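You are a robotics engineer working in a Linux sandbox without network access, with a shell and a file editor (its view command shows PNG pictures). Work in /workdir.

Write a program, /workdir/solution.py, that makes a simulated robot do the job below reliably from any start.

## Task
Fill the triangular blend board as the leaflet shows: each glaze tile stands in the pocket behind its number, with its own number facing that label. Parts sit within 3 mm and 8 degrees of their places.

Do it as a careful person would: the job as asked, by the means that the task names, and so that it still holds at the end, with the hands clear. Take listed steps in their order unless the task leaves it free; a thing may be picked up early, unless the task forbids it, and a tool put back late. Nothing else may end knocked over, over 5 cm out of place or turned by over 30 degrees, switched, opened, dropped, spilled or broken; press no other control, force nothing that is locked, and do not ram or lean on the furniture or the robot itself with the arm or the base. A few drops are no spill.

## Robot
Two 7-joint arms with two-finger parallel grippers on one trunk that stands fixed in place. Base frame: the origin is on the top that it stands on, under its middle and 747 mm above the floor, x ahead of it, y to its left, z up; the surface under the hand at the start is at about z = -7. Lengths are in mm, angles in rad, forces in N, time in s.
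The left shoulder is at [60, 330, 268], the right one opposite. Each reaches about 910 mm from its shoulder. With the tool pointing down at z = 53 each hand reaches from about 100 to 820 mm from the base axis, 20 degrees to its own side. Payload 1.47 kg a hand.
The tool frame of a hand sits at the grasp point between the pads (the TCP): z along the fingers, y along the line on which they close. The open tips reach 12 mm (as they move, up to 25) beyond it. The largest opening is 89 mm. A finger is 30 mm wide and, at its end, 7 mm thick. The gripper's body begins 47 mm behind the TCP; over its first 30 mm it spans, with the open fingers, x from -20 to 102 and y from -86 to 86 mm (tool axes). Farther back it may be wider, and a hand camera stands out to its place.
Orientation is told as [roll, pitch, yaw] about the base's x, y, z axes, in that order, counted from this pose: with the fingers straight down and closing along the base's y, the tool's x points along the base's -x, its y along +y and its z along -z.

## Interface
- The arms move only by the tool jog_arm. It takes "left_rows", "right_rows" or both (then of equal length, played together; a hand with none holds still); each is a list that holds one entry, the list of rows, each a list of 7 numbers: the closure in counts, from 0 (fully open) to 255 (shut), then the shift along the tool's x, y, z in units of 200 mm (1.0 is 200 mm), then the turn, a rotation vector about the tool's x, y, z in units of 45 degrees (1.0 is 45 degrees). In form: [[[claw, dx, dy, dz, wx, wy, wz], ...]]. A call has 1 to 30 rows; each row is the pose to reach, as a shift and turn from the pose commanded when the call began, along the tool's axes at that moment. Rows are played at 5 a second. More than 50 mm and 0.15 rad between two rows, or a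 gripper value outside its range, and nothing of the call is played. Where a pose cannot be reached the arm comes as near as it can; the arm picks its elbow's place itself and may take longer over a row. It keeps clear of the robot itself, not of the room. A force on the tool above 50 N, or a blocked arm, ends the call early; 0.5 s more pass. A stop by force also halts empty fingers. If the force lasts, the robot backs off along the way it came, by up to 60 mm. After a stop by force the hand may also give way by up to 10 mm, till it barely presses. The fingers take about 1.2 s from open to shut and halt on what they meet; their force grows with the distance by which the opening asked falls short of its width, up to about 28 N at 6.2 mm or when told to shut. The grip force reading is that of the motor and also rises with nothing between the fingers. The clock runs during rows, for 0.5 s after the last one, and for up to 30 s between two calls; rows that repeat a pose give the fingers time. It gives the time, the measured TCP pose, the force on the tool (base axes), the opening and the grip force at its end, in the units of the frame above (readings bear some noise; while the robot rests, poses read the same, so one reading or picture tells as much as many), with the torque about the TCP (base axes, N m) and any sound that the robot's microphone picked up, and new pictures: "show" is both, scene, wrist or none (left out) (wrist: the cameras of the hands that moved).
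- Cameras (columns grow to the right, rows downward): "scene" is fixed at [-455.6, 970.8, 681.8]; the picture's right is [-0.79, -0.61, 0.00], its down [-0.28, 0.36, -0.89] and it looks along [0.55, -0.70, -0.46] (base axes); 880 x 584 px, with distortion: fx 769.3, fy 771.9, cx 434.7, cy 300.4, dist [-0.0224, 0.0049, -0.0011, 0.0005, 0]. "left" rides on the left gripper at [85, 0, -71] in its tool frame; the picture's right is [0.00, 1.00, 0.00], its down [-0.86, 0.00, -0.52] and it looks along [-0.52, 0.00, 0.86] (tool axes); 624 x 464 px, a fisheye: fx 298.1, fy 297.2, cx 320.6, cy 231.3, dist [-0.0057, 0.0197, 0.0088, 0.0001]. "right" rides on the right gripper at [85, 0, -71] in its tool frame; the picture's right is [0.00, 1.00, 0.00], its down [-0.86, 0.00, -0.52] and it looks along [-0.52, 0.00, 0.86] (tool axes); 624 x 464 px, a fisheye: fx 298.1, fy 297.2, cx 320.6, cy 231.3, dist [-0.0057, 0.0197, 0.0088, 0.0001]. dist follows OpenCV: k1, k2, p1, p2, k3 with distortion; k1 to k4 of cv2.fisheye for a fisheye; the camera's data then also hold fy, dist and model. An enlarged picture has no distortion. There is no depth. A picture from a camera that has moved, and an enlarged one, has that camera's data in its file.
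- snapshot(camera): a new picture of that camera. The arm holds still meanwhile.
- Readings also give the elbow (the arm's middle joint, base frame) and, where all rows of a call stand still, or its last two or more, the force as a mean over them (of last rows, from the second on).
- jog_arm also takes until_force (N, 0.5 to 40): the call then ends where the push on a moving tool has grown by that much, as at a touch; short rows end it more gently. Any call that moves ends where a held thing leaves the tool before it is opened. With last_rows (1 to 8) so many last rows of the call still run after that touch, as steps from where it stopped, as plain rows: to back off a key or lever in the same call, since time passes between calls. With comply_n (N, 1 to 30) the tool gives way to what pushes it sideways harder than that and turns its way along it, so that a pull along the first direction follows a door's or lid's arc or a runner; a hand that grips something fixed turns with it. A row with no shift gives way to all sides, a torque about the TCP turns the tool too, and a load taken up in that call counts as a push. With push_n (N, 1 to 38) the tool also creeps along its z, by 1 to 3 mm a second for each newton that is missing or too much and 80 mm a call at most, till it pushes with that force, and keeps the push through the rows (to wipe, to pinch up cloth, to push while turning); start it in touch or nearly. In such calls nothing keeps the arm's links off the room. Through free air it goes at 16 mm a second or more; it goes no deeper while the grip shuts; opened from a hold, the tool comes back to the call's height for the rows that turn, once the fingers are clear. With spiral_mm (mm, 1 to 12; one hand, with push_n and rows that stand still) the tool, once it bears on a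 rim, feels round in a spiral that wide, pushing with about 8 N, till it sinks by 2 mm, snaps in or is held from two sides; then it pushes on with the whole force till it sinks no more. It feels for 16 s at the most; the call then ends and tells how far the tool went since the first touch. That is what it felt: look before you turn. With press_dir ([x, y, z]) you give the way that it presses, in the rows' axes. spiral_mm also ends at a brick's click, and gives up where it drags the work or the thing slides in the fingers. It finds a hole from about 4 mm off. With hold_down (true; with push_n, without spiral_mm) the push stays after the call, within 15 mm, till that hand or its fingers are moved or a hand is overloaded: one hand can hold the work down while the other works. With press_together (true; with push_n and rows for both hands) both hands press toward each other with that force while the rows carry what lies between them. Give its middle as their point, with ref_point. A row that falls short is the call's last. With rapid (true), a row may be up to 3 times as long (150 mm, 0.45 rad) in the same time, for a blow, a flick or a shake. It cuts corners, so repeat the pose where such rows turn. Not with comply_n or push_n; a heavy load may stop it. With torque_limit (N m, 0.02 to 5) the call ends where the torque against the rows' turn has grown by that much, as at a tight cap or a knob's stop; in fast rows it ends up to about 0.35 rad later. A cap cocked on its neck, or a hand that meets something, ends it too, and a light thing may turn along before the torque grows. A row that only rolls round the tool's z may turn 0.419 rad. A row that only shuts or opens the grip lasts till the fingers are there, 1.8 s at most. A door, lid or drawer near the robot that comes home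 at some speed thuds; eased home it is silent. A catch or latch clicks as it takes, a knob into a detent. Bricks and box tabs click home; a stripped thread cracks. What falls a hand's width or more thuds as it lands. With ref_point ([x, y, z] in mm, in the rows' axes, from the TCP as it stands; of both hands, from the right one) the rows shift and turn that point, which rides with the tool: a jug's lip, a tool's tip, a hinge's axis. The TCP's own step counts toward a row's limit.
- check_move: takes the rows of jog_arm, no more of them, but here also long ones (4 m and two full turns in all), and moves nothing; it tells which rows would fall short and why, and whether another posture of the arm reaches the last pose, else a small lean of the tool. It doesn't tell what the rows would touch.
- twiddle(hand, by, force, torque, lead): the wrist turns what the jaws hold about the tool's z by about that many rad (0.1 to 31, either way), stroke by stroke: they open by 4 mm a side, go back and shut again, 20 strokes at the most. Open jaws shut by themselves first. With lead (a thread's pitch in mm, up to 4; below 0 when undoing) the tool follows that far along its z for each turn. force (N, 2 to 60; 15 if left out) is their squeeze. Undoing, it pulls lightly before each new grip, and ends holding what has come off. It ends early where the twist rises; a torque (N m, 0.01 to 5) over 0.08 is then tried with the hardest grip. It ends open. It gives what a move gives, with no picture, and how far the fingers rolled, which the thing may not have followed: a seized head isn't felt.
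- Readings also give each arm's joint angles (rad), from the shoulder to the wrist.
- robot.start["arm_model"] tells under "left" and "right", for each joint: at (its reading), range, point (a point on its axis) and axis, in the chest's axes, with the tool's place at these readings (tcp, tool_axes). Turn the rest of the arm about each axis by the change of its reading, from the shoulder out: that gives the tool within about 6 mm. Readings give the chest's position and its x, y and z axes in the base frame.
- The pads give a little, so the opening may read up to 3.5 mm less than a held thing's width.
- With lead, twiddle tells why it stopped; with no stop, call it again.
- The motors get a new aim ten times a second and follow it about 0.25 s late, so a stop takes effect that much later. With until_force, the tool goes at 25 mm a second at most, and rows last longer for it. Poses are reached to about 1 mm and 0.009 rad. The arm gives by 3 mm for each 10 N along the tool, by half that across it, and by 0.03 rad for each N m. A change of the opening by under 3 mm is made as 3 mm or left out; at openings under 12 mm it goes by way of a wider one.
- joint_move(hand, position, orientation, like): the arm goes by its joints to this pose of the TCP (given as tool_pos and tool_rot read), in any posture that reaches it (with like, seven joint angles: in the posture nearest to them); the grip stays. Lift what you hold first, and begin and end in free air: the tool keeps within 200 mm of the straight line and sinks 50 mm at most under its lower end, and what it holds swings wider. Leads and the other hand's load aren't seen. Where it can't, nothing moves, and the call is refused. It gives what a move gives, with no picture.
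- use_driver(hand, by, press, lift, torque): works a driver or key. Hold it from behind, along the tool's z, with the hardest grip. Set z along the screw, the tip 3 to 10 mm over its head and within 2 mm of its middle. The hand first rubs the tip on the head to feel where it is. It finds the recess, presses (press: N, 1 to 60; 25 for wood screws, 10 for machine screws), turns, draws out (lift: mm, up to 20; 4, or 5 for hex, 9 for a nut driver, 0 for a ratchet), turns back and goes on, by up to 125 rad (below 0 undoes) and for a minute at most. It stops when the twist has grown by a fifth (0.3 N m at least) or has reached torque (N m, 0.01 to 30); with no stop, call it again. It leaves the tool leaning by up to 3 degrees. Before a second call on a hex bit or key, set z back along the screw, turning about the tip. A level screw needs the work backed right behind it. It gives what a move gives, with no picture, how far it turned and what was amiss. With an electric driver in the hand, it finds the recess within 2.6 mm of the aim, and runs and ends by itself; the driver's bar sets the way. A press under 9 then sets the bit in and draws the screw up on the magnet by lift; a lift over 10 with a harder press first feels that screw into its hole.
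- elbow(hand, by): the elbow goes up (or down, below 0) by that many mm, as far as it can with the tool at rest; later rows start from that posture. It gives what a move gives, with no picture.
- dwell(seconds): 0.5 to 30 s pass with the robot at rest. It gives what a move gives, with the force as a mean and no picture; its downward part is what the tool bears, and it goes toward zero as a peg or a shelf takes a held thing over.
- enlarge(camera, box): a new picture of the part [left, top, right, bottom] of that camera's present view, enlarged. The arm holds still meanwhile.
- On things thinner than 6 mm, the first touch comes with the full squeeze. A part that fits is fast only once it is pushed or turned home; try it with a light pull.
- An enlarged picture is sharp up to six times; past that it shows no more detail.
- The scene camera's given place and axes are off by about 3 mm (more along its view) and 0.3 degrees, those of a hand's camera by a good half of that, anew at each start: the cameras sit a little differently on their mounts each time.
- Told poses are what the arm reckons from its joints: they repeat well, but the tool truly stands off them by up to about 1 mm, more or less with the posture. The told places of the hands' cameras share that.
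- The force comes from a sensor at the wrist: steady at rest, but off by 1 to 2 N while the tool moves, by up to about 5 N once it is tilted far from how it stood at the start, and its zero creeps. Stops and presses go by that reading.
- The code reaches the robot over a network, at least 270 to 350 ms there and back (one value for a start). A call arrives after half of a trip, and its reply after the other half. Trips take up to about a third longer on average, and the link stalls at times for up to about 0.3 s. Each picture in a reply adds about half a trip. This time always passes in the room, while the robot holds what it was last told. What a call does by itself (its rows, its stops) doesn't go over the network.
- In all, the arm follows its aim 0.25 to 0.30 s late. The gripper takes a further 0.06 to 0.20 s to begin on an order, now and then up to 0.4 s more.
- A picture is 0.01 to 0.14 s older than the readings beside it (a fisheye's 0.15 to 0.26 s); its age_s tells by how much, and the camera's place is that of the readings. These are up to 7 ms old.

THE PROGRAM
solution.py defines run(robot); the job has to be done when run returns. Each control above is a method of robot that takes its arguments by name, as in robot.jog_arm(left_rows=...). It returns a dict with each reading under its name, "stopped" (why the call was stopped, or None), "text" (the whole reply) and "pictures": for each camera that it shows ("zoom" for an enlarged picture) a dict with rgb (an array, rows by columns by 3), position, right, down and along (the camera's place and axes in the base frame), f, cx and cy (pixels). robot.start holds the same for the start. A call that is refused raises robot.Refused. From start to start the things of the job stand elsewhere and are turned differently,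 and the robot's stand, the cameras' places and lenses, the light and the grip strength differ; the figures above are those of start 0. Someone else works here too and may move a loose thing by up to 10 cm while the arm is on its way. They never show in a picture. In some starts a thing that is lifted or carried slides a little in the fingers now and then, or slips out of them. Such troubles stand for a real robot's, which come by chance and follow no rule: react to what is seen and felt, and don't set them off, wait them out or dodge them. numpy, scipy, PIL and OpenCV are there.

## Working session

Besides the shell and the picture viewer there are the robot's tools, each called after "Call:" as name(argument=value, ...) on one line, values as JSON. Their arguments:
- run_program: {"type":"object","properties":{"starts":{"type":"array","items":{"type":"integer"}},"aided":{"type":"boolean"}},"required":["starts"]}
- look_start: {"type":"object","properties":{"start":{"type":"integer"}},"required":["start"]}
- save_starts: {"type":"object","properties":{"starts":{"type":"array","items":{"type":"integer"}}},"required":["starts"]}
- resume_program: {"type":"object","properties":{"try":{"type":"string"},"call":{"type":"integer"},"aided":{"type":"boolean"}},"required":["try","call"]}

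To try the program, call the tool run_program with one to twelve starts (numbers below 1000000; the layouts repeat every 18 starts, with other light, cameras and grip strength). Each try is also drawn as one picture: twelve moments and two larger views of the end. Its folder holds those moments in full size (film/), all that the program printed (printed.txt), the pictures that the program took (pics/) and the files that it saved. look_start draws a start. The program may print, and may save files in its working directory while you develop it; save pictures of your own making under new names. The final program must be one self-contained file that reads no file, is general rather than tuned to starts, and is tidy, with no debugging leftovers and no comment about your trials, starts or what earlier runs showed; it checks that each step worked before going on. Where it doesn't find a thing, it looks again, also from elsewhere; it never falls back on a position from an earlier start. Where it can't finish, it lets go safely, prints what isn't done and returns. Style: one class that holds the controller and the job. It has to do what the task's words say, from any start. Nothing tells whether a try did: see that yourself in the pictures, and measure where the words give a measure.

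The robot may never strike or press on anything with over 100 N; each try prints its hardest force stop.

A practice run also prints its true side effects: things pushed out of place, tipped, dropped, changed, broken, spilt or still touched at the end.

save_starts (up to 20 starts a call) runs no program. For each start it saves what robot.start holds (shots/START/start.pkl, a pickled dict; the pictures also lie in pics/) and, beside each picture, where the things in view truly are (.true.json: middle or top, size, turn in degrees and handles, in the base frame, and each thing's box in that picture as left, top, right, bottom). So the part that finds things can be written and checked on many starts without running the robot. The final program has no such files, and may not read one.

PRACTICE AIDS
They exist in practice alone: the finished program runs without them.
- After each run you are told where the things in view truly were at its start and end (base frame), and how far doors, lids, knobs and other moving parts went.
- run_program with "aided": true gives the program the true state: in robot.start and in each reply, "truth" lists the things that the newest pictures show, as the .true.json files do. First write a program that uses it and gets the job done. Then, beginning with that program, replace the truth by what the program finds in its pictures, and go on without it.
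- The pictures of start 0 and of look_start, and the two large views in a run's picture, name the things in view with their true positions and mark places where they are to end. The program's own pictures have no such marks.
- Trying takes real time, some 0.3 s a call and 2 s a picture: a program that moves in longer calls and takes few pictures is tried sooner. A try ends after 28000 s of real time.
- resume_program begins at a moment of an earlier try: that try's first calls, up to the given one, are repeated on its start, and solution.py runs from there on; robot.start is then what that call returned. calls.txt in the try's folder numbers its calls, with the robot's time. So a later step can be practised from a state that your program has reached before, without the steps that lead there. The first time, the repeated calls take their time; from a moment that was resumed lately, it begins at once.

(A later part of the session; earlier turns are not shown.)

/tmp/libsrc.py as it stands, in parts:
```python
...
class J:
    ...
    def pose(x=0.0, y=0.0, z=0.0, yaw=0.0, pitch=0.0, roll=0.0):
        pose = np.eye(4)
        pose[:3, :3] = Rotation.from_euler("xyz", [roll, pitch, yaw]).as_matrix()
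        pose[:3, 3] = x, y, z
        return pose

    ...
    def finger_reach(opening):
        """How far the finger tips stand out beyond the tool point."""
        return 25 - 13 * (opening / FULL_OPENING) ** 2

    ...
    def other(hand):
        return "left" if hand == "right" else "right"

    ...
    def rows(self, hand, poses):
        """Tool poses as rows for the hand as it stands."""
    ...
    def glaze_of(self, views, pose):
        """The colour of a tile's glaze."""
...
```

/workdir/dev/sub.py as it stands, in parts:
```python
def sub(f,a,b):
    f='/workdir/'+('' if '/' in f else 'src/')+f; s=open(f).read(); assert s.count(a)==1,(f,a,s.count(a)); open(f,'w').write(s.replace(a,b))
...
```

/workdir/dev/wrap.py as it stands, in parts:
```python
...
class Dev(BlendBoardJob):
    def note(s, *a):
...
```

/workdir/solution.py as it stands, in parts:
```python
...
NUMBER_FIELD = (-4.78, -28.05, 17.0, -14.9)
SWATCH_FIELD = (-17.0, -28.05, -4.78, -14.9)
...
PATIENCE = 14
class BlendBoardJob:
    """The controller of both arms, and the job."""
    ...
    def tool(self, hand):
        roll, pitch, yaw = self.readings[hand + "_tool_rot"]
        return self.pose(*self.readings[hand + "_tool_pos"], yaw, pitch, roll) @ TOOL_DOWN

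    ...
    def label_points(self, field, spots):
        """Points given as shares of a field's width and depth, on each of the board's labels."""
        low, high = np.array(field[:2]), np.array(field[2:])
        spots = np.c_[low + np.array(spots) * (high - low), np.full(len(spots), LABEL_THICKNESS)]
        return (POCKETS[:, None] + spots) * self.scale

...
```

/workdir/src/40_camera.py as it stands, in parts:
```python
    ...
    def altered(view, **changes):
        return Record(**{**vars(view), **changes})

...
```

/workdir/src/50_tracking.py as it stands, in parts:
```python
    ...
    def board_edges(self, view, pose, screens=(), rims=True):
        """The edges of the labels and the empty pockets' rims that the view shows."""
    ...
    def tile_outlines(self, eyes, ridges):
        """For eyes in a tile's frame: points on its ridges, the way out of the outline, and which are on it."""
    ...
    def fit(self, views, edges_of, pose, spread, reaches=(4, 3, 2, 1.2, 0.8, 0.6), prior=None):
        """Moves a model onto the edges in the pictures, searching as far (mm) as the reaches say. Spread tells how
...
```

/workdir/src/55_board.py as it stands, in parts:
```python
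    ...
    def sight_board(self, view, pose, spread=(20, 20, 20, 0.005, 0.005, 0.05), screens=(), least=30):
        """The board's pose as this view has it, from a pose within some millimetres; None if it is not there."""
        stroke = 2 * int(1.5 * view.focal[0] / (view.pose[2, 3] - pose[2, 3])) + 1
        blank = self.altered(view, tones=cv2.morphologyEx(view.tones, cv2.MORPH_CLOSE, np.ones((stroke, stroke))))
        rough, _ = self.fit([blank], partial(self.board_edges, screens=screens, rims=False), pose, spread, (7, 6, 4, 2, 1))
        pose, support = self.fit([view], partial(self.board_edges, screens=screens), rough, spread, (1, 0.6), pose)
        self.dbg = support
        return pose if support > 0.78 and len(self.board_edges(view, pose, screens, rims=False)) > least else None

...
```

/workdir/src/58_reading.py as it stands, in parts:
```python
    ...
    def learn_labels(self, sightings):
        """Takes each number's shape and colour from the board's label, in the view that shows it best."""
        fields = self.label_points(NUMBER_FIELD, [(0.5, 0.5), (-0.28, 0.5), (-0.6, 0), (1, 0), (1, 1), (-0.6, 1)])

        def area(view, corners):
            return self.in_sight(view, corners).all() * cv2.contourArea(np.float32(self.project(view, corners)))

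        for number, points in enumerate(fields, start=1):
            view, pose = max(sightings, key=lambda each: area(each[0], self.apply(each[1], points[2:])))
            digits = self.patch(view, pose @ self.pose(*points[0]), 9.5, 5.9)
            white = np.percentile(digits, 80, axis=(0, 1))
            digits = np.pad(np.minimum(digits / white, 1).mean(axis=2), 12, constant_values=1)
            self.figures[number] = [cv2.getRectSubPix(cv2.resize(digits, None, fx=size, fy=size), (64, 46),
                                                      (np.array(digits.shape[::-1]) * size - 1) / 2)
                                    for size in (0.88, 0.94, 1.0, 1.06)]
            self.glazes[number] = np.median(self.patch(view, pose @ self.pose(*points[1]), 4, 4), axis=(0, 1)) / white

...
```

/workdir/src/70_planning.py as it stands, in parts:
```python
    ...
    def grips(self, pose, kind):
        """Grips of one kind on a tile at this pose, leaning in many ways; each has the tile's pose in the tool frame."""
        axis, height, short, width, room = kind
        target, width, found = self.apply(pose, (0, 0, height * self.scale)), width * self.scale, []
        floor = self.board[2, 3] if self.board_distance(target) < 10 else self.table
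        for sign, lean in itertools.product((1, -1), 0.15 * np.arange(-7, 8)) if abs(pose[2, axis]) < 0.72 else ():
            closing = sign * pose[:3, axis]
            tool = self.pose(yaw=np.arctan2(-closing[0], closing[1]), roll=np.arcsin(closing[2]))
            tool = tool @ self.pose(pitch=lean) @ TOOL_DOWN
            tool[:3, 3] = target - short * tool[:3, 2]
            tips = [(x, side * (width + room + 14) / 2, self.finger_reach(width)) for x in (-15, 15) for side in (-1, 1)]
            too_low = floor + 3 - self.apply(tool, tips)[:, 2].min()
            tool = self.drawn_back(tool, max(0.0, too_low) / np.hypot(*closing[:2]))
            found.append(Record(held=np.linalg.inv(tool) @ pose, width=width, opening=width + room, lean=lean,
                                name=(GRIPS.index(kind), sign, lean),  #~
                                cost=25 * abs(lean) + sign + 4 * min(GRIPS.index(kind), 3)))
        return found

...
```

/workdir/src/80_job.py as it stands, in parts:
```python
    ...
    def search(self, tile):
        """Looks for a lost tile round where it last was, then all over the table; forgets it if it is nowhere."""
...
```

```bash
cd /workdir && sed -n 1060,1300p solution.py
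```

```text
    def stretch(self, hand, pose):
        """A cost for working far from the hand's own shoulder."""
        return 0.06 * max(0, np.hypot(*(pose[:2, 3] - self.arms[hand].shoulder[:2])) - 430)

    def holds(self, tile, poses, kinds, least):
        """The pairs of hand and grip that have the least margin with the tile at each of the poses, best first.
        Those that are like one that has failed on this tile are left out."""
        found = []
        for hand, kind in itertools.product(HANDS, kinds):
            failed = [tool for each, tool in tile.failed if each == hand]
            grips = [grip for grip in self.grips(poses[0], kind)
                     if not any(self.alike(pose @ np.linalg.inv(grip.held), tool, 8, 0.2)
                                for pose in poses for tool in failed)]
            if grips:
                tools = [pose @ np.linalg.inv(grip.held) for pose in poses for grip in grips]
                margins = self.margins(hand, tools, grips[0].opening, tile).reshape(len(poses), -1, 2).min(axis=0)
                cost = 2 * (hand != self.working) + sum(self.stretch(hand, pose) for pose in poses)
                found += [(cost + grip.cost - np.minimum(margin, 20).sum() - 6 * min(*margin, 0), hand, grip)
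                          for grip, margin in zip(grips, margins) if all(margin > least)]
        return [each[1:] for each in sorted(found, key=lambda each: each[0])]

    def direct_holds(self, tile, pose, number):
        """The holds that take the tile from this pose into its pocket; tight ones only if the pocket allows no other."""
        for least in (3, -1, -8) if self.stands_on_table(pose) else ():
            if any(abs(grip.lean) < 0.8 for _, grip in self.holds(tile, [self.pocket(number)], GRIPS[:1], least)):
                holds = self.holds(tile, [pose, self.pocket(number)], GRIPS[:1], least)
                return [(hand, grip) for hand, grip in holds if abs(grip.lean) < 0.8]
        return []

    def lifting_holds(self, tile, least=-1):
        """The holds that lift the tile at all."""
        return self.holds(tile, [tile.pose], GRIPS[:4] if tile.pose[2, 2] > 0.95 else GRIPS, least)

    def free_spots(self, tile):
        """Places on the table with room for a tile and the fingers, and more beside a fallen one; the handiest first."""
        x, y = np.meshgrid(np.arange(150, 511, 20.0), self.board[1, 3] + np.arange(-420, 421, 20.0))
        spots = np.dstack([x, y, np.full_like(x, self.table)]).reshape(-1, 3)
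        room = np.minimum(self.board_distance(spots) + 5, self.leaflet_distance(spots) - 30)
        for pose in self.tile_poses(tile):
            keep_off = 15 if pose[2, 2] > 0.95 else 70
            room = np.minimum(room, np.linalg.norm((spots - self.middle(pose))[:, :2], axis=1) - keep_off)
        room = np.minimum(room, np.linalg.norm((spots - self.middle(tile.pose))[:, :2], axis=1))
        reach = [np.hypot(*(spots - arm.shoulder)[:, :2].T) for arm in self.arms.values()]
        merit = np.minimum(room, 80) - 0.1 * np.abs(np.subtract(reach, 400)).sum(axis=0)
        fit = (room > 45) & (np.min(reach, axis=0) > 2 * FOOT_GUARD)
        chosen = []
        for spot in spots[fit][np.argsort(-merit[fit])]:
            if all(np.linalg.norm(spot - other) > 80 for other in chosen):
                chosen.append(spot)
        return chosen

    def resting_places(self, hand, tile, grip, attitude):
        """The poses on free spots of the table, in this attitude, in which the hand can leave the tile."""
        if (attitude @ np.linalg.inv(grip.held))[2, 2] > -0.5:
            return []
        yaws = self.yaw_of(self.board) + np.pi / 6 * np.array([0, 1, -1, 2, -2, 3, -3, 4, -4, 5, -5, 6])
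        poses = [self.pose(*spot, yaw) @ attitude for spot in self.free_spots(tile) for yaw in yaws]
        margins = self.margins(hand, poses @ np.linalg.inv(grip.held), grip.opening, tile) if poses else []
        return [pose for pose, margin in zip(poses, margins) if all(margin > (10, 8 if attitude[2, 2] > 0.5 else 0))]

    def lying_attitudes(self, grip):
        """The ways in which a tile in this grip can be laid on a face or an edge, with the fingers just off the table."""
        for tilt, flip in itertools.product((self.pose(roll=ON_FACE), self.pose(pitch=np.pi / 2)), (0, np.pi)):
            pose = tilt @ self.pose(yaw=flip, z=-30)
            pose = self.raised(pose, -self.lowest_point(pose))
            tool = pose @ np.linalg.inv(grip.held)
            tips = self.apply(tool, [(x, 0, self.finger_reach(grip.width)) for x in (-15, 15)])[:, 2].min()
            if abs(tool[2, 1]) < 0.2 and tips > -6:
                yield self.raised(pose, max(0.0, 4 + 45 * abs(tool[2, 1]) - tips))

    def plan_to_stand(self, tile, number, lifts):
        """Hand, grip and places to stand the tile on the table, if possible where it can go on into the pocket."""
        moves, fallback = ((hand, grip, self.resting_places(hand, tile, grip, np.eye(4))) for hand, grip in lifts), None
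        for hand, grip, places in itertools.islice((move for move in moves if move[2]), 6):
            fallback = fallback or (hand, grip, places)
            for index, pose in enumerate(places[:24]):
                if self.direct_holds(tile, pose, number):
                    return hand, grip, places[index:]
        return fallback

    def plan_to_lay(self, tile, lifts):
        """Hand, grip and places to lay a fallen tile where there is room to stand it up."""
        moves = ((hand, grip, self.resting_places(hand, tile, grip, attitude))
                 for hand, grip in lifts for attitude in self.lying_attitudes(grip))
        for hand, grip, places in itertools.islice((move for move in moves if move[2]), 6):
            for index, pose in enumerate(places[:48]):
                if any(self.resting_places(each, tile, next_grip, np.eye(4))
                       for each, next_grip in self.holds(tile, [pose], GRIPS[:2], (14, 0))):
                    return hand, grip, places[index:]
        return None

    def plan(self, tile, number, least=-1):
        """The next move of the tile toward its pocket: hand, grip and resting places (none to go straight in)."""
        for hand, grip in self.direct_holds(tile, tile.pose, number) if tile.number == number else ():
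            return hand, grip, []
        lifts = self.lifting_holds(tile, least)
        return self.plan_to_stand(tile, number, lifts) or self.plan_to_lay(tile, lifts)

    def obstacles(self, tile):
        """The poses of the fewest other tiles that have to go for a hand to get at this one; the nearest first."""
        others, options = self.tile_poses(tile), []
        loose, seated, self.loose, self.seated = self.loose, self.seated, [tile], set()
        lifts = self.lifting_holds(tile)
        self.loose, self.seated = loose, seated
        for _, grip in lifts:
            spheres, tool = self.hand_spheres(grip.opening), tile.pose @ np.linalg.inv(grip.held)
            centres = np.array([self.apply(self.drawn_back(tool, by), spheres[:, :3]) for by in (0, 35)])
            options.append([pose for pose in others if (self.tile_distance(pose, centres) - spheres[:, 3]).min() < 2.5])
        return sorted(min(filter(len, options), key=len, default=[]), key=partial(self.tile_spacing, tile.pose))

    # ---------------------------------------------------------------- keeping track of things

    def survey(self, hand, radius=360, height=270):
        """Wide views of the table all round the hand's shoulder."""
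        self.use(hand)
        views = []
        for bearing in (1.2, 0.75, 0.3, -0.15, -0.65, -1.1):
            if self.travel(hand, self.survey_pose(hand, bearing, radius, height)):
                views.append(self.wide_view(hand))
        return views

    def study_board(self, hand):
        """Close views of the whole board and of its tip from the front, and of its middle from both sides."""
        points = self.apply(self.board, self.label_points(NUMBER_FIELD, [(-0.8, -0.3), (1.2, -0.3), (0.2, 3.3)]))
        whole, tip, middle = (part.reshape(-1, 3) for part in (points, points[:6], points[3:9]))
        views = []
        for side, regions, distance in ((0, [whole, tip], 330), (1.5, [middle], 220), (-1.5, [middle], 220)):
            azimuth = self.yaw_of(self.board) - np.pi / 2 + side
            angles = [(azimuth + turn, elevation, distance + more, aside) for more in (0, 60)
                      for turn in (0, 0.4, -0.4) for elevation in (1.15, 1.3) for aside in (0, 0.5, -0.5)]
            if self.look_at(hand, regions[0], angles):
                views += [self.close_view(hand, region) for region in regions]
        return views

    def views_around(self, middle):
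        """Close views of a part of the table from up to four sides and from above."""
        middle, views = np.r_[middle, self.table + 30], {}
        for hand in sorted(HANDS, key=lambda hand: abs(np.hypot(*(middle - self.arms[hand].shoulder)[:2]) - 330)
                           - 100 * (hand == self.working)):
            self.opening[hand] = FULL_OPENING
            for azimuth, slope in ((1.0, 1.05), (2.4, 1.05), (1.7, 1.4), (-2.4, 1.05), (-1.0, 1.05)):
                angles = [(azimuth + turn, slope + steeper, distance, aside) for aside in (0, 0.5, -0.5, 1, -1)
                          for distance in (250, 320) for turn in (0, 0.4, -0.4) for steeper in (0, 0.16)]
                if azimuth not in views and self.look_at(hand, middle + (50, 50, 0) * STAR, angles):
                    views[azimuth] = self.close_view(hand, middle + (160, 160, 0) * STAR)
            if len(views) > 3:
                break
        return list(views.values())

    def first_look(self):
        """Finds the board, the leaflet and the tiles, and calibrates the cameras on the board."""
        hands = sorted(HANDS, key=lambda hand: abs(self.tool(hand)[1, 3]))
        for hand in hands[::-1]:
            self.rise(hand, HIGH_UP)
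        if not self.swing(hands[1], self.parking_pose(hands[1])):
            self.park(hands[1])
        views = []
        for vantage in ((), (290, 330), (420, 220)):
            views += [view for hand in hands for view in self.survey(hand, *vantage)]
            sightings = self.agreeing((view, self.spot_board(view)) for view in views)
            if len(sightings) > 1:
                break
        else:
            raise RuntimeError("the board was not found")
        self.calibrate(sightings)
        self.leaflet = self.find_leaflet(views)
        closer = [view for hand in hands[::-1] for view in self.study_board(hand)]
        sightings = self.agreeing((view, self.sight_board(view, self.board)) for view in views + closer) or sightings
        self.learn_labels(sightings)
        self.calibrate(sightings)
        for view in views:
            view.pose = view.told @ self.mounts[view.hand]
        for pose, _ in self.standing_tiles(views, *WHOLE_TABLE)[:len(POCKETS)]:
            self.add_tile(self.turned_like(pose, self.board), self.glaze_of(views, pose))

    def add_tile(self, pose, glaze, number=None, lost=False):
        self.loose.append(Record(pose=pose, glaze=glaze, number=number, lost=lost, failed=[], tries=0))
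        return self.loose[-1]

    def unseat(self, number):
        self.seated.remove(number)
        return self.add_tile(self.pocket(number), self.glazes[number], number)

    def forget(self, tile):
        self.loose = [each for each in self.loose if each is not tile]

    def turned_like(self, pose, other):
        """The tile's pose, or the same with front and back swapped, whichever is more like the other pose."""
        return pose @ self.pose(yaw=np.pi * (np.trace(pose[:3, :2].T @ other[:3, :2]) < 0))

    def track_board(self, view, screens=()):
        """Follows the board where it has shifted by some millimetres; False if the view does not show it there."""
        seen = self.sight_board(view, self.board, (5, 5, 0.3, 0.002, 0.002, 0.01), screens, least=11)
        if seen is not None:
            self.board = self.pose(*seen[:2, 3], self.board[2, 3], self.yaw_of(seen))
        return seen is not None

    def find_board_again(self):
        """Looks for the board all over the table, in case it was moved."""
        for hand in [self.working] + [self.other(self.working)] * (self.held is None):
            for view in self.survey(hand):
                seen = self.spot_board(view)
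                if seen is not None:
                    self.board = self.pose(*seen[:2, 3], self.board[2, 3], self.yaw_of(seen))
                    return

    def is_gone(self, views, pose):
        """Whether the views show that there is no tile at this pose."""
        slab = self.apply(pose, self.scale * SLAB_POINTS)
        watching = [view for view in views if self.trust(view, slab).min() > 0.5]
        return (len(watching) >= min(2, len(views)) > 0
                and self.fit_tile(watching, pose, IN_PLACE, (1.5, 1, 0.6), self.tile_poses())[1] < 0.5)

    def update_tiles(self, views, middle, half_size):
        """Notes which tiles the views no longer show in their places, and looks for them within a rectangle."""
        if any(self.track_board(view) for view in views):
            for number in [each for each in self.seated if self.is_gone(views, self.pocket(each))]:
                self.unseat(number).lost = True
        for tile in self.loose:
            tile.lost = tile.lost or self.is_gone(views, tile.pose)
        for tile in self.loose:
            pose = self.stray_tile(views, tile.glaze, middle, half_size) if tile.lost else None
            if pose is None:
                continue
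            pose = self.turned_like(pose, self.board)
            if tile.number and self.alike(pose, self.pocket(tile.number), 2.5, 0.08):
                self.seated.add(tile.number)
                self.forget(tile)
            elif self.stands_on_table(pose):
                pose = self.turned_like(self.pose(*pose[:2, 3], self.table, self.yaw_of(pose)), tile.pose)
            tile.pose, tile.number, tile.lost = pose, None, False

    def search(self, tile):
        """Looks for a lost tile round where it last was, then all over the table; forgets it if it is nowhere."""
        self.update_tiles(self.views_around(tile.pose[:2, 3]), tile.pose[:2, 3], (170, 170))
        if tile.lost:
            views = self.survey(self.working) + self.survey(self.other(self.working))
            for spot in self.glaze_spots([self.mark_glaze(view, tile.glaze) for view in views], *WHOLE_TABLE, 100)[:5]:
                if tile.lost:
                    self.update_tiles(self.views_around(spot[:2]), spot[:2], (130, 130))
        if tile.lost:
```

```bash
cd /workdir && sed -n 1300,1540p solution.py; cat dev/build.py; cat dev/wrap.py; cat dev/sub.py
```

```text
        if tile.lost:
            self.forget(tile)
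        return not tile.lost

    def likeliest(self, number):
        """The loose tile that was read as this number, else the unread one that its colour speaks for; or None."""
        known = {tile.number: tile for tile in self.loose}
        tiles = [tile for tile in self.loose if tile.number is None and tile.tries < PATIENCE]
        if number in known or not tiles:
            return known.get(number)
        numbers = [number] + [each for each in NUMBERS if each not in (number, *known, *self.seated)]
        costs = np.array([[min(self.colour_gap(tile.glaze, self.glazes[each]), 12) - 100 * (each == number)
                           for tile in tiles] for each in numbers])
        return tiles[linear_sum_assignment(costs)[1][0]]

    def inspect(self, tile, number):
        """Looks closely at a standing tile, from both sides if need be, to place it exactly and to read it."""
        for _ in range(3):
            holds = self.direct_holds(tile, tile.pose, number) or self.lifting_holds(tile)
            hands = sorted(HANDS, key=lambda hand: not holds or hand != holds[0][0])
            points = self.apply(tile.pose, self.scale * np.array([(-9, -7, 41), (9, -7, 41), (0, -7, 54), (0, -12, 8)]))
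            front = self.yaw_of(tile.pose) - np.pi / 2
            angles = [(front + turn, elevation, distance, aside) for aside in (0, 0.5, -0.5, 1, -1, 1.5, -1.5)
                      for distance in (190, 270) for turn in (0.5, -0.5, 0, 0.9, -0.9) for elevation in (0.95, 1.12)]
            hand = next((hand for hand in hands if self.look_at(hand, points, angles, self.tile_poses(tile))), None)
            if hand is None:
                return
            view = self.close_view(hand, self.middle(tile.pose) + 45 * STAR)
            pose, support = self.fit_tile([view], tile.pose, STANDING, screens=self.tile_poses(tile))
            if support < 0.7:
                pose, support = max([(pose, support), *self.standing_tiles([view], tile.pose[:2, 3], (14, 14))],
                                    key=lambda each: each[1])
            if support < 0.55:
                tile.lost = True
                return
            tile.pose, reading = self.read_face(view, self.pose(*pose[:2, 3], self.table, self.yaw_of(pose)))
            if reading and reading not in self.seated:
                self.glazes[reading] = np.median([self.glazes[reading], tile.glaze, self.glaze_of([view], pose)], axis=0)
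                tile.number, tile.glaze = reading, self.glazes[reading]
                return
            tile.pose = tile.pose @ self.pose(yaw=np.pi)

    # ---------------------------------------------------------------- handling

    def holding(self):
        """Whether the tile that was taken is still between the fingers."""
        return self.held is not None and -5 < self.readings[self.working + "_gripper_width"] - self.held.grip.width < 2.5

    def pick(self, hand, tile, grip):
        """Takes the tile and lifts it. False if it had moved, could not be reached or is not in the fingers."""
        self.use(hand)
        self.opening[hand], goal = grip.opening, tile.pose @ np.linalg.inv(grip.held)
        tile.failed.append((hand, goal))
        if not self.travel(hand, self.drawn_back(goal, 48)):
            return False
        self.raise_elbow(hand)
        if not self.in_reach(hand, self.line(self.tool(hand), goal, 10)):
            return False
        tile.lost = True
        if self.stands_on_table(tile.pose):
            view = self.close_view(hand, self.middle(tile.pose) + 40 * STAR)
            pose, support = self.fit_tile([view], tile.pose, (3, 3, 0.1, 0.002, 0.002, 0.05), screens=self.tile_poses())
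            if support < 0.55:
                return False
            goal = pose @ np.linalg.inv(grip.held)
        self.settle(hand, self.drawn_back(goal, 42))
        self.follow(hand, [goal], 10, until_force=5)
        if self.gap(self.tool(hand), goal)[0] < 5:
            self.set_opening(hand, 0)
        self.held = Record(tile=tile, grip=grip, pose=grip.held.copy())
        self.held.pose[::2, 3] += (np.linalg.inv(self.tool(hand)) @ goal)[::2, 3]
        if not self.holding():
            if self.readings[hand + "_gripper_width"] < 4:
                self.mirages.append(tile.pose)
            self.let_go(hand)
            return False
        tile.failed.pop()
        return self.rise(hand, self.safe_height()) and self.holding()

    def let_go(self, hand):
        self.set_opening(hand, self.held.grip.opening)
        self.held = None
        self.follow(hand, [self.drawn_back(self.tool(hand), 55)], 20)

    def lower(self, hand, by):
        """Sinks gently until the held tile bears on something."""
        self.follow(hand, [self.raised(self.tool(hand), -by)], max(2, by / 25), until_force=3)

    def put_down(self, hand, places):
        """Leaves the held tile at the first of these poses that can be reached and is free."""
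        for pose in places:
            goal = pose @ np.linalg.inv(self.held.pose)
            if self.holding() and self.travel(hand, self.raised(goal, 12)):
                self.lower(hand, 20)
                if self.holding() and self.gap(self.tool(hand), goal)[0] < 10:
                    self.held.tile.pose, self.held.tile.lost = pose, False
                    self.let_go(hand)
                    return

    def aim(self, hand, number):
        """Sees the held tile and its pocket in one picture. Gives the tool pose that puts the one into the other,
        or None if the board is not there."""
        gripped = self.tool(hand) @ self.held.pose
        view = self.close_view(hand, np.vstack([self.apply(self.pocket(number), self.scale * AROUND_POCKET),
                                                self.apply(gripped, 1.1 * self.scale * TILE_CORNERS)]))
        fits = [self.fit([view], partial(self.tile_edges, on_table=False), gripped @ self.pose(z=-slid),
                         IN_FINGERS, (2.5, 2, 1.2, 0.8, 0.6)) for slid in (0, 4, 8, 12)]
        tile, support = max([(gripped, 0.6), *fits], key=lambda each: each[1] - 0.01 * self.gap(each[0], gripped)[0])
        slide = self.pose(*(np.linalg.inv(gripped) @ tile)[:3, 3])
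        return self.pocket(number) @ np.linalg.inv(self.held.pose @ slide) if self.track_board(view, [tile]) else None

    def seat(self, hand, number):
        """Carries the held tile to its pocket and lowers it in; False if it is lost or stays high above the floor."""
        goal, depth = self.pocket(number) @ np.linalg.inv(self.held.pose), POCKET_DEPTH * self.scale
        if not self.travel(hand, self.raised(goal, TILE_HEIGHT * self.scale + 12)):
            return False
        self.raise_elbow(hand)
        goal = self.aim(hand, number)
        if goal is None:
            self.find_board_again()
            return False
        if not (self.holding() and self.settle(hand, self.raised(goal, depth + 14))):
            return False
        closer = self.aim(hand, number)
        goal = goal if closer is None else closer
        self.settle(hand, self.raised(goal, depth + 7))
        self.lower(hand, depth + 13)
        if self.holding() and depth / 2 < (self.tool(hand) - goal)[2, 3]:
            self.follow(hand, [self.tool(hand)] * 3, push_n=6, spiral_mm=3, press_dir=(-goal[2, :3]).tolist())
        return self.holding() and (self.tool(hand) - goal)[2, 3] < depth + 4

    def leave_seated(self, hand, number):
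        """Lets go of the tile in its pocket and checks that it stands there."""
        self.forget(self.held.tile)
        self.seated.add(number)
        self.let_go(hand)
        pocket = self.pocket(number)
        view = self.close_view(hand, self.apply(pocket, self.scale * np.vstack([AROUND_POCKET, (0, 0, 75)])))
        if not self.track_board(view) or self.is_gone([view], self.pocket(number)):
            self.update_tiles(self.views_around(pocket[:2, 3]), pocket[:2, 3], (100, 100))

    def move(self, tile, number, hand, grip, places):
        """Takes the tile into its pocket, or to one of the places if there are any."""
        if self.pick(hand, tile, grip) and not places:
            if self.seat(hand, number) or (self.holding() and self.seat(hand, number)):
                self.leave_seated(hand, number)
            elif self.holding():
                tile.failed.append((hand, self.pocket(number) @ np.linalg.inv(grip.held)))
        if self.holding():
            self.put_down(hand, (places or self.resting_places(hand, tile, grip, np.eye(4)))[::5][:3] + [tile.pose])
        if self.holding():
            raise RuntimeError("there is no way to put a tile down")
        if self.held:
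            tile.pose, self.held = self.tool(hand) @ self.held.pose, None

    # ---------------------------------------------------------------- the job

    def next_tile(self, number):
        """The tile to work on: one that went missing or fell on the board, else the likeliest for the number."""
        urgent = [tile for tile in self.loose
                  if tile.tries < PATIENCE and (tile.lost or self.board_distance(self.middle(tile.pose)) < 0)]
        return max(urgent, key=lambda tile: (tile.lost, tile.pose[2, 2])) if urgent else self.likeliest(number)

    def make_room(self, tile, number):
        """Moves away a tile that keeps the fingers from this one; if there is none, tries a tighter hold."""
        for pose in self.obstacles(tile)[:1]:
            for each in [each for each in self.seated if np.allclose(self.pocket(each), pose)]:
                self.unseat(each)
            tile = next(other for other in self.loose if np.allclose(other.pose, pose))
            number = tile.number or number
        lifts = self.lifting_holds(tile, least=-12)
        plan = self.plan_to_stand(tile, number, lifts) or self.plan_to_lay(tile, lifts)
        if plan:
            self.move(tile, number, *plan)

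    def step(self, number):
        """Does the next thing that brings the tile with this number nearer to its pocket; False if nothing does."""
        tile = self.next_tile(number)
        if tile is None:
            missing = len(self.loose) + len(self.seated) < len(NUMBERS)
            return missing and self.search(self.add_tile(self.pocket(number), self.glazes[number], lost=True))
        tile.tries += 1
        if tile.tries > PATIENCE:
            return False
        if not tile.lost and not tile.number and self.stands_on_table(tile.pose):
            self.inspect(tile, number)
        if tile.lost:
            self.search(tile)
        elif tile.number in (None, number) or not self.stands_on_table(tile.pose):
            plan = self.plan(tile, number)
            if plan:
                self.move(tile, number, *plan)
            else:
                self.make_room(tile, number)
        return True

    def fill_board(self):
        """Fills the pockets in the order of their numbers, passing over those for which nothing more can be done."""
        waiting = set(NUMBERS)
        for _ in range(5 * len(NUMBERS)):
            number = min(waiting - self.seated, default=None)
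            if number and not self.step(number):
                waiting.remove(number)

    def check_board(self):
        """Looks at the whole board; tiles that no longer stand in their pockets count as loose again."""
        views = self.views_around(self.board[:2, 3])
        if not any(self.track_board(view) for view in views):
            self.find_board_again()
            views = self.views_around(self.board[:2, 3])
        self.update_tiles(views, self.board[:2, 3], (200, 200))

    def clear_hands(self):
        """Sets down whatever is still held and takes the working hand up and away from the things."""
        if self.holding():
            self.lower(self.working, self.tool(self.working)[2, 3] - self.table)
            self.let_go(self.working)
        if self.working:
            self.rise(self.working, self.safe_height() + 60)

    def run(self):
        try:
            self.first_look()
            for _ in range(3):
                self.fill_board()
                self.check_board()
                if self.seated.issuperset(NUMBERS):
                    break
                for tile in self.loose:
                    tile.tries, tile.failed = PATIENCE // 2, []
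        except (RuntimeError, self.robot.Refused) as reason:
            print("Stopped early:", reason)
        finally:
            self.clear_hands()
        missing = [number for number in NUMBERS if number not in self.seated]
        print(f"Not done: tiles {missing} are not in their pockets." if missing else "All tiles stand in their pockets.")


def run(robot):
    BlendBoardJob(robot).run()
import glob,os,sys,re
parts=sorted(glob.glob('/workdir/src/*.py'))
head=''.join(open(f).read() for f in parts if os.path.basename(f)<'05')
body=''.join(open(f).read() for f in parts if '05'<=os.path.basename(f)<'90')
src=head+'\n\nclass BlendBoardJob:\n'+body.rstrip()+'\n'
if len(sys.argv)>1 and sys.argv[1]=='final':
    src=re.sub(r'^( *self\.(note\(|dbg = ).*|.*  #~)\n','',src,flags=re.M)+'\n\ndef run(robot):\n    BlendBoardJob(robot).run()\n'
else:
    src+=open('/workdir/dev/wrap.py').read()+''.join(open(f).read() for f in sys.argv[1:])
open('/workdir/solution.py','w').write(src); compile(src,'solution.py','exec'); print(len(src.split('\n')),'lines')


import json, os, pickle, time, traceback
NAMES = "one two three four five six seven eight nine ten eleven twelve thirteen fourteen fifteen".split()
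SHORT = {f'number {n} tile': f't{i + 1}' for i, n in enumerate(NAMES)}
KEYS = ('board', 'scale', 'table', 'held', 'loose', 'seated', 'leaflet', 'mounts', 'working', 'opening')
np.set_printoptions(suppress=True, precision=2, linewidth=200)
class Spy:
    def __init__(s, r):
        s.r = r; s.start = r.start; s.Refused = r.Refused; s.T = {}; s.n = 0; s.job = None; s.target = None; s.take(r.start)
    def take(s, r):
        for t in r.get('truth') or []:
            o = s.T.get(t['name']); s.T[t['name']] = t; name = SHORT.get(t['name'], t['name'])
            if o and 'centre' in t and name != s.target and (np.linalg.norm(np.subtract(t['centre'], o['centre'])) > 2.5 or abs(t.get('tilt', 0) - o.get('tilt', 0)) > 3):
                s.job.note('MOVED', name, o['centre'], o.get('yaw'), '->', t['centre'], t.get('yaw'), 'tilt', t.get('tilt'))
    def __getattr__(s, n):
        def f(**k):
            s.n += 1
            try: r = getattr(s.r, n)(**k)
            except s.Refused as e:
                s.job.note('REFUSED', n, str(e)[:200]); raise
            if r.get('pictures'): s.take(r)
            if r.get('stopped') and 'as much as was asked' not in r['stopped'] and 'it sank' not in r['stopped']: s.job.note('STOP', n, r['stopped'], r.get(s.job.working + '_tool_pos') if s.job.working else '')
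            if n == 'check_move' and 'fall short' in r['text']: s.job.note('SHORT', r['text'][:260].replace('\n', ' '))
            if any(w in r['text'].lower() for w in ('sound', 'thud', 'heard')): s.job.note('SOUND', [l for l in r['text'].split('\n') if any(w in l.lower() for w in ('sound', 'thud', 'heard'))])
            return r
        return f
class Dev(BlendBoardJob):
    def note(s, *a):
        if a[0] == 'plan':
            s.robot.target = f't{a[1]}'; s.number = a[1]
            s.plans = getattr(s, 'plans', 0) + 1
        if a[0] == 'spot': return
        if a[0] == 'stray' and s.robot.T and hasattr(s, 'number'):
            a += ('TRUE', [(SHORT[k], t['centre'], t.get('tilt')) for k, t in s.robot.T.items() if k in SHORT and all(np.linalg.norm(s.middle(p) - t['centre']) > 10 for p in s.tile_poses())])
        if a[0] in ('aim', 'verify', 'pregrasp') and s.robot.T and hasattr(s, 'number'):
            t = s.robot.T.get(f'number {NAMES[s.number - 1]} tile')
            if t and a[0] == 'aim':
                H = s.held.pose if hasattr(s.held, 'pose') else s.held
                a += ('TRUE', np.round(s.apply(np.linalg.inv(s.tool(s.working) @ H), t['centre']) - (0, 0, 29.3 * s.scale), 1), t.get('tilt'))
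            elif t and a[0] == 'verify': a += ('TRUE', s.true_error(s.number))
        print(f"[{s.robot.n} t{s.readings['time']:.0f}]", *[round(float(x), 2) if isinstance(x, (float, np.floating)) else x for x in a], file=s.log, flush=True)
        if a[0] == 'plan' and s.plans > a[1] + SLACK or s.robot.n > 1600 and a[0] in ('plan', 'SEARCH'): raise RuntimeError('too much trouble')
    def follow(s, hand, path, step=40.0, **o):
        if DROP and not o and step == 40 and s.holding() and s.drops < 4 and s.number >= 5 and s.gap(s.tool(hand), list(path)[-1])[0] > 40 and s.rng.random() < DROP * (1 if len(path) > 1 else .6):
            path = list(path) if len(path) > 1 else s.line(s.tool(hand), path[0], 10); s.drops += 1
            super().follow(hand, path[:max(1, int(len(path) * s.rng.uniform(.3, 1)))], step)
            s.set_opening(hand, s.held.grip.opening); s.rise(hand, 220); s.set_opening(hand, 0); s.note('TESTDROP'); return False
        return super().follow(hand, path, step, **o)
    def jolt(s, pose, keep):
        for _ in range(100):
            a = s.rng.uniform(0, 6.28); p = pose @ s.pose(*s.rng.uniform(8, 100) * np.array([np.cos(a), np.sin(a)]), 0, s.rng.normal(0, .1))
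            if keep(p): s.note('TESTJOLT', pose[:2, 3], p[:2, 3]); return p
        return pose
    def plan(s, tile, number, *a):
        if JOLT and s.stands_on_table(tile.pose) and s.rng.random() < JOLT: tile.pose = s.jolt(tile.pose, lambda p: s.distance_to_things(s.middle(p)[None], tile)[0] > 28 and s.in_work_area(p[:3, 3]))
        return super().plan(tile, number, *a)
    def seat(s, hand, number):
        if JOLT and s.rng.random() < JOLT / 2: s.board = s.jolt(s.board, lambda p: s.leaflet_distance(s.apply(p, (0, 136, 0))) > 20)
        return super().seat(hand, number)
    def true_error(s, n):
        t, b = s.robot.T.get(f'number {NAMES[n - 1]} tile'), s.robot.T.get('blend board')
        if not t or not b: return None
        k = b['size'][0] / 361.8; e = s.apply(np.linalg.inv(s.pose(*b['centre'], np.radians(b['yaw']))), t['centre']) - k * (POCKETS[n - 1] + (0, 3.5, 37))
        return [round(float(x), 1) for x in e] + [round((t.get('yaw', 0) - b['yaw'] + 180) % 360 - 180), t.get('tilt')]
    def as_view(s, hand, picture):
        v = super().as_view(hand, picture)
        if hasattr(s, 'kept'):
            import inspect as I
            d = {k: x for k, x in vars(v).items() if k != 'tones'}; d['rgb'] = cv2.imencode('.jpg', v.rgb[:, :, ::-1], [1, 92, cv2.IMWRITE_JPEG_SAMPLING_FACTOR, cv2.IMWRITE_JPEG_SAMPLING_FACTOR_444])[1]
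            d.update(kind=I.stack()[2].function, call=s.robot.n, truth=dict(s.robot.T), number=getattr(s, 'number', None), state=pickle.dumps({k: getattr(s, k, None) for k in KEYS}))
            os.makedirs('v', exist_ok=True); pickle.dump(d, open(f'v/{s.kept:03d}.pkl', 'wb')); s.note('  view', s.kept, d['kind'], hand); s.kept += 1
            if s.figures and not os.path.exists('data.pkl'): pickle.dump(dict(figures=s.figures, glazes=s.glazes, start=s.first), open('data.pkl', 'wb'))
        return v
SLACK = 45; DROP = 0.12; JOLT = 0
def run(robot):
    spy = Spy(robot); j = Dev(spy); spy.job = j; j.kept = j.drops = 0; j.rng = np.random.default_rng(int(1000 * abs(robot.start["left_tool_pos"][0]))); j.log = open('log.txt', 'w'); j.first = dict(robot.start); t0 = time.time()
    try: j.run()
    except Exception as e: print(repr(e)); traceback.print_exc(file=j.log)
    finally:
        E = {n: j.true_error(n) for n in range(1, 16)}
        j.note('END cpu', time.process_time(), 'seated', len(j.seated), 'BAD', {n: e for n, e in E.items() if e and (np.abs(e[:3]).max() > 2.6 or abs(e[3]) > 5 or (e[4] or 0) > 4)})
def sub(f,a,b):
    f='/workdir/'+('' if '/' in f else 'src/')+f; s=open(f).read(); assert s.count(a)==1,(f,a,s.count(a)); open(f,'w').write(s.replace(a,b))
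def cut(f,a,b,new):
    f='/workdir/'+('' if '/' in f else 'src/')+f; s=open(f).read(); i=s.index(a); k=s.index(b,i) if b else len(s); open(f,'w').write(s[:i]+new+s[k:])
```

```bash
cd /workdir && awk 'length>120 {print FILENAME":"FNR": "$0}' src/*; grep -n "note(\|#~" src/* | head -60
```

```text
src/40_camera.py:26:         return self.altered(self.first_views[hand], pose=tool @ self.lenses[hand], tool=tool, opening=self.opening[hand])
src/50_tracking.py:74:         return Record(point=rows[:, :3], along=rows[:, 3:6], corner=rows[:, 6:9], radius=rows[:, 9:10], part=rows[:, 10])
src/50_tracking.py:108:                 points, out, shown = self.tile_outlines(np.einsum("nab,na->nb", turns, view.pose[:3, 3] - places), ridges)
src/55_board.py:35:         rough, _ = self.fit([blank], partial(self.board_edges, screens=screens, rims=False), pose, spread, (7, 6, 4, 2, 1))
src/70_planning.py:30:         """Grips of one kind on a tile at this pose, leaning in many ways; each has the tile's pose in the tool frame."""
src/70_planning.py:39:             tips = [(x, side * (width + room + 14) / 2, self.finger_reach(width)) for x in (-15, 15) for side in (-1, 1)]
src/70_planning.py:84:         """The holds that take the tile from this pose into its pocket; tight ones only if the pocket allows no other."""
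src/70_planning.py:96:         """Places on the table with room for a tile and the fingers, and more beside a fallen one; the handiest first."""
src/70_planning.py:123:         """The ways in which a tile in this grip can be laid on a face or an edge, with the fingers just off the table."""
src/80_job.py:65:         self.note("calibrated", len(closer), len(sightings), self.board[:3, 3], self.scale, self.table, len(self.loose), _)
src/80_job.py:174:                 self.glazes[reading] = np.median([self.glazes[reading], tile.glaze, self.glaze_of([view], pose)], axis=0)
src/80_job.py:183:         return self.held is not None and -5 < self.readings[self.working + "_gripper_width"] - self.held.grip.width < 2.5
src/80_job.py:285:         self.note("verify", self.dbg if isinstance(self.dbg, float) else 0, (np.linalg.inv(pocket) @ self.pocket(number))[:3, 3])
src/80_job.py:289:         self.note("plan", number, tile.number, not places, hand, *grip.name, tile.pose[:3, 3], tile.pose[2, 2], *[p[:3, 3] for p in places[:1]])
src/80_job.py:385:         print(f"Not done: tiles {missing} are not in their pockets." if missing else "All tiles stand in their pockets.")
src/30_motion.py:109:                self.note("detour", hand, goal[:3, 3])
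src/55_board.py:76:        self.note("strain", np.array([np.abs(part).max() for part in misfits(values)]).round())
src/60_tiles.py:168:                self.note("spot")
src/60_tiles.py:169:        self.note("stray", [(self.middle(pose).round().tolist(), round(float(merit), 2)) for merit, pose in found])
src/70_planning.py:43:                                name=(GRIPS.index(kind), sign, lean),  #~
src/80_job.py:65:        self.note("calibrated", len(closer), len(sightings), self.board[:3, 3], self.scale, self.table, len(self.loose), _)
src/80_job.py:95:                    self.note("board again", seen[:3, 3])
src/80_job.py:111:                self.note("UNSEATED", number)
src/80_job.py:129:        self.note("SEARCH", tile.pose[:3, 3])
src/80_job.py:172:            self.note("read", support, reading, self.dbg, "not it" * (reading not in (None, number)))
src/80_job.py:199:            self.note("pregrasp", support, (np.linalg.inv(tile.pose) @ pose)[:3, 3])
src/80_job.py:209:        self.note("grasp", self.readings[hand + "_gripper_width"], grip.width, self.readings[hand + "_ft_force"],
src/80_job.py:210:                  (np.linalg.inv(self.tool(hand)) @ goal)[:3, 3])  #~
src/80_job.py:249:        self.note("aim", support, slide[:3, 3])
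src/80_job.py:268:        self.note("down", (np.linalg.inv(goal @ self.held.pose) @ self.tool(hand) @ self.held.pose)[:3, 3])
src/80_job.py:271:            self.note("spiral", (np.linalg.inv(goal @ self.held.pose) @ self.tool(hand) @ self.held.pose)[:3, 3],
src/80_job.py:272:                      self.gap(goal, self.tool(hand))[1], self.readings[hand + "_ft_force"])  #~
src/80_job.py:283:            self.note("DOUBT", self.dbg)
src/80_job.py:285:        self.note("verify", self.dbg if isinstance(self.dbg, float) else 0, (np.linalg.inv(pocket) @ self.pocket(number))[:3, 3])
src/80_job.py:289:        self.note("plan", number, tile.number, not places, hand, *grip.name, tile.pose[:3, 3], tile.pose[2, 2], *[p[:3, 3] for p in places[:1]])
src/80_job.py:300:            self.note("DROPPED", self.tool(hand)[:3, 3])
src/80_job.py:318:        self.note("ROOM", tile.number, tile.pose[:3, 3])
src/80_job.py:351:                self.note("NOT DONE", number)
```

```bash
cd /workdir && cat > /tmp/e.py <<'EOF'
import sys; sys.path.insert(0,'/workdir/dev')
from sub import sub
sub('40_camera.py','''        return self.altered(self.first_views[hand], pose=tool @ self.lenses[hand], tool=tool, opening=self.opening[hand])''',
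'''        return self.altered(self.first_views[hand], pose=tool @ self.lenses[hand], tool=tool,
                            opening=self.opening[hand])''')
sub('50_tracking.py','''        return Record(point=rows[:, :3], along=rows[:, 3:6], corner=rows[:, 6:9], radius=rows[:, 9:10], part=rows[:, 10])''',
'''        return Record(point=rows[:, :3], along=rows[:, 3:6], corner=rows[:, 6:9], radius=rows[:, 9:10],
                      part=rows[:, 10])''')
sub('50_tracking.py','''                points, out, shown = self.tile_outlines(np.einsum("nab,na->nb", turns, view.pose[:3, 3] - places), ridges)''',
'''                eyes = np.einsum("nab,na->nb", turns, view.pose[:3, 3] - places)
                points, out, shown = self.tile_outlines(eyes, ridges)''')
sub('55_board.py','''        rough, _ = self.fit([blank], partial(self.board_edges, screens=screens, rims=False), pose, spread, (7, 6, 4, 2, 1))''',
'''        label_edges = partial(self.board_edges, screens=screens, rims=False)
        rough, _ = self.fit([blank], label_edges, pose, spread, (7, 6, 4, 2, 1))''')
sub('55_board.py','''len(self.board_edges(view, pose, screens, rims=False)) > least''','''len(label_edges(view, pose)) > least''')
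sub('70_planning.py','''"""Grips of one kind on a tile at this pose, leaning in many ways; each has the tile's pose in the tool frame."""''',
'''"""Grips of one kind on a tile at this pose, leaning in many ways, with the tile's pose in the tool frame."""''')
sub('70_planning.py','''            tips = [(x, side * (width + room + 14) / 2, self.finger_reach(width)) for x in (-15, 15) for side in (-1, 1)]
''','')
sub('70_planning.py','''        for sign, lean in itertools.product((1, -1), 0.15''','''        tips = [(x, side * (width + room + 14) / 2, self.finger_reach(width)) for x in (-15, 15) for side in (-1, 1)]
        for sign, lean in itertools.product((1, -1), 0.15''')
sub('70_planning.py','''"""The holds that take the tile from this pose into its pocket; tight ones only if the pocket allows no other."""''',
'''"""The holds that take the tile from this pose into its pocket; tight ones only if the pocket needs them."""''')
sub('70_planning.py','''"""Places on the table with room for a tile and the fingers, and more beside a fallen one; the handiest first."""''',
'''"""Places on the table with room for a tile and the fingers, more beside a fallen one; the handiest first."""''')
sub('70_planning.py','''"""The ways in which a tile in this grip can be laid on a face or an edge, with the fingers just off the table."""''',
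'''"""The ways to lay a tile in this grip on a face or an edge, with the fingers just off the table."""''')
sub('80_job.py','''                self.glazes[reading] = np.median([self.glazes[reading], tile.glaze, self.glaze_of([view], pose)], axis=0)''',
'''                colours = [self.glazes[reading], tile.glaze, self.glaze_of([view], pose)]
                self.glazes[reading] = np.median(colours, axis=0)''')
sub('80_job.py','''        return self.held is not None and -5 < self.readings[self.working + "_gripper_width"] - self.held.grip.width < 2.5''',
'''        return bool(self.held) and -5 < self.readings[self.working + "_gripper_width"] - self.held.grip.width < 2.5''')
sub('80_job.py','''        print(f"Not done: tiles {missing} are not in their pockets." if missing else "All tiles stand in their pockets.")''',
'''        print(f"Not done: tiles {missing} are not in their pockets." if missing else "All tiles are in their pockets.")''')
EOF
python3 /tmp/e.py; sed -n 186,222p src/80_job.py; sed -n 286,305p src/80_job.py; sed -n 368,390p src/80_job.py
```

```text
    def pick(self, hand, tile, grip):
        """Takes the tile and lifts it. False if it had moved, could not be reached or is not in the fingers."""
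        self.use(hand)
        self.opening[hand], goal = grip.opening, tile.pose @ np.linalg.inv(grip.held)
        tile.failed.append((hand, goal))
        if not self.travel(hand, self.drawn_back(goal, 48)):
            return False
        self.raise_elbow(hand)
        if not self.in_reach(hand, self.line(self.tool(hand), goal, 10)):
            return False
        tile.lost = True
        if self.stands_on_table(tile.pose):
            view = self.close_view(hand, self.middle(tile.pose) + 40 * STAR)
            pose, support = self.fit_tile([view], tile.pose, (3, 3, 0.1, 0.002, 0.002, 0.05), screens=self.tile_poses())
            self.note("pregrasp", support, (np.linalg.inv(tile.pose) @ pose)[:3, 3])
            if support < 0.55:
                return False
            goal = pose @ np.linalg.inv(grip.held)
        self.settle(hand, self.drawn_back(goal, 42))
        self.follow(hand, [goal], 10, until_force=5)
        if self.gap(self.tool(hand), goal)[0] < 5:
            self.set_opening(hand, 0)
        self.held = Record(tile=tile, grip=grip, pose=grip.held.copy())
        self.held.pose[::2, 3] += (np.linalg.inv(self.tool(hand)) @ goal)[::2, 3]
        self.note("grasp", self.readings[hand + "_gripper_width"], grip.width, self.readings[hand + "_ft_force"],
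                  (np.linalg.inv(self.tool(hand)) @ goal)[:3, 3])  #~
        if not self.holding():
            if self.readings[hand + "_gripper_width"] < 4:
                self.mirages.append(tile.pose)
            self.let_go(hand)
            return False
        tile.failed.pop()
        return self.rise(hand, self.safe_height()) and self.holding()

    def let_go(self, hand):
        self.set_opening(hand, self.held.grip.opening)
        self.held = None
        self.note("verify", self.dbg if isinstance(self.dbg, float) else 0, (np.linalg.inv(pocket) @ self.pocket(number))[:3, 3])

    def move(self, tile, number, hand, grip, places):
        """Takes the tile into its pocket, or to one of the places if there are any."""
        self.note("plan", number, tile.number, not places, hand, *grip.name, tile.pose[:3, 3], tile.pose[2, 2], *[p[:3, 3] for p in places[:1]])
        if self.pick(hand, tile, grip) and not places:
            if self.seat(hand, number) or (self.holding() and self.seat(hand, number)):
                self.leave_seated(hand, number)
            elif self.holding():
                tile.failed.append((hand, self.pocket(number) @ np.linalg.inv(grip.held)))
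        if self.holding():
            self.put_down(hand, (places or self.resting_places(hand, tile, grip, np.eye(4)))[::5][:3] + [tile.pose])
        if self.holding():
            raise RuntimeError("there is no way to put a tile down")
        if self.held:
            self.note("DROPPED", self.tool(hand)[:3, 3])
            tile.pose, self.held = self.tool(hand) @ self.held.pose, None

    # ---------------------------------------------------------------- the job

        if self.working:
            self.rise(self.working, self.safe_height() + 60)

    def run(self):
        try:
            self.first_look()
            for _ in range(3):
                self.fill_board()
                self.check_board()
                if self.seated.issuperset(NUMBERS):
                    break
                for tile in self.loose:
                    tile.tries, tile.failed = PATIENCE // 2, []
        except (RuntimeError, self.robot.Refused) as reason:
            print("Stopped early:", reason)
        finally:
            self.clear_hands()
        missing = [number for number in NUMBERS if number not in self.seated]
        print(f"Not done: tiles {missing} are not in their pockets." if missing else "All tiles are in their pockets.")
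```

```bash
cd /workdir && cat > /tmp/e.py <<'EOF'
import sys; sys.path.insert(0,'/workdir/dev')
from sub import sub
sub('80_job.py','''            self.note("DROPPED", self.tool(hand)[:3, 3])
''','''            self.note("DROPPED", self.tool(hand)[:3, 3])
            print("A tile has slipped out of the fingers.")
''')
sub('80_job.py','''                for tile in self.loose:
                    tile.tries, tile.failed = PATIENCE // 2, []
''','''                self.mirages = []
                for tile in self.loose:
                    tile.tries, tile.failed = PATIENCE // 2, []
''')
EOF
python3 /tmp/e.py; sed -i 's/DROP = 0.12/DROP = 0/' dev/wrap.py; python3 dev/build.py final; awk 'length>120 {print FILENAME":"FNR": "$0}' solution.py
python3 - <<'EOF'
import ast,re,builtins,symtable
src=open('/workdir/solution.py').read(); t=ast.parse(src)
# unused constants / methods / undefined names / unused locals
for n in t.body:
    if isinstance(n,ast.Assign):
        for x in ast.walk(n.targets[0]):
            if isinstance(x,ast.Name) and len(re.findall(r'\b'+x.id+r'\b',src))<2: print('unused const',x.id)
c=[n for n in t.body if isinstance(n,ast.ClassDef)][0]
meth={m.name for m in c.body if isinstance(m,ast.FunctionDef)}
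for m in meth:
    if not re.search(r'\.'+m+r'\b',src): print('unused method',m)
attrs={x.attr for x in ast.walk(c) if isinstance(x,ast.Attribute) and isinstance(x.value,ast.Name) and x.value.id=='self' and isinstance(x.ctx,ast.Store)}
for x in ast.walk(c):
    if isinstance(x,ast.Attribute) and isinstance(x.value,ast.Name) and x.value.id=='self' and x.attr not in meth|attrs: print('undefined attr',x.attr,x.lineno)
g={}; exec(compile(src,'s','exec'),g)
def walk(s):
    for y in s.get_symbols():
        if y.is_global() and y.get_name() not in g and not hasattr(builtins,y.get_name()): print('undefined',y.get_name(),s.get_name())
    for k in s.get_children(): walk(k)
walk(symtable.symtable(src,'s','exec'))
for m in c.body:
    if isinstance(m,ast.FunctionDef):
        st={x.id for x in ast.walk(m) if isinstance(x,ast.Name) and isinstance(x.ctx,ast.Store)}|{a.arg for a in m.args.args}
        ld={x.id for x in ast.walk(m) if isinstance(x,ast.Name) and isinstance(x.ctx,ast.Load)}
        if st-ld-{'_'}: print('unused in',m.name,st-ld-{'_'})
EOF
```

```text
1547 lines
unused const SWATCH_FIELD
unused method __init__
undefined row top
undefined i top
undefined middle top
undefined half top
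undefined _ top
undefined signs top
undefined x top
undefined z top
unused in aim {'support'}
```

```bash
cd /workdir && cat > /tmp/e.py <<'EOF'
import sys; sys.path.insert(0,'/workdir/dev')
from sub import sub
sub('80_job.py','''        tile, support = max([(gripped, 0.6), *fits]''','''        tile, _ = max([(gripped, 0.6), *fits]''')
sub('80_job.py','''self.note("aim", support,''','''self.note("aim", _,''')
sub('58_reading.py','''        fields = self.label_points(NUMBER_FIELD, [(0.5, 0.5), (-0.28, 0.5), (-0.6, 0), (1, 0), (1, 1), (-0.6, 1)])
''','''        fields = np.hstack([self.label_points(NUMBER_FIELD, [(0.5, 0.5)]),
                            self.label_points(SWATCH_FIELD, [(0.5, 0.5), (-0.07, 1), (-0.07, 0)]),
                            self.label_points(NUMBER_FIELD, [(1, 0), (1, 1)])])
''')
EOF
python3 /tmp/e.py; python3 dev/build.py final; python3 - <<'EOF'
import sys; sys.path.insert(0,'/workdir')
import solution as S, numpy as np
j=S.BlendBoardJob.__new__(S.BlendBoardJob); j.scale=1
a=j.label_points(S.NUMBER_FIELD, [(0.5, 0.5), (-0.28, 0.5), (-0.6, 0), (1, 0), (1, 1), (-0.6, 1)])
b=np.hstack([j.label_points(S.NUMBER_FIELD, [(0.5, 0.5)]),j.label_points(S.SWATCH_FIELD, [(0.5, 0.5), (-0.07, 1), (-0.07, 0)]),j.label_points(S.NUMBER_FIELD, [(1, 0), (1, 1)])])
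print(a.shape,b.shape); print(a[3].round(2)); print(b[3].round(2))
EOF
```

```text
1549 lines
(15, 6, 3) (15, 6, 3)
[[-51.89 -21.48   0.55]
 [-68.88 -21.48   0.55]
 [-75.85 -28.05   0.55]
 [-41.   -28.05   0.55]
 [-41.   -14.9    0.55]
 [-75.85 -14.9    0.55]]
[[-51.89 -21.48   0.55]
 [-68.89 -21.48   0.55]
 [-75.86 -14.9    0.55]
 [-75.86 -28.05   0.55]
 [-41.   -28.05   0.55]
 [-41.   -14.9    0.55]]
```

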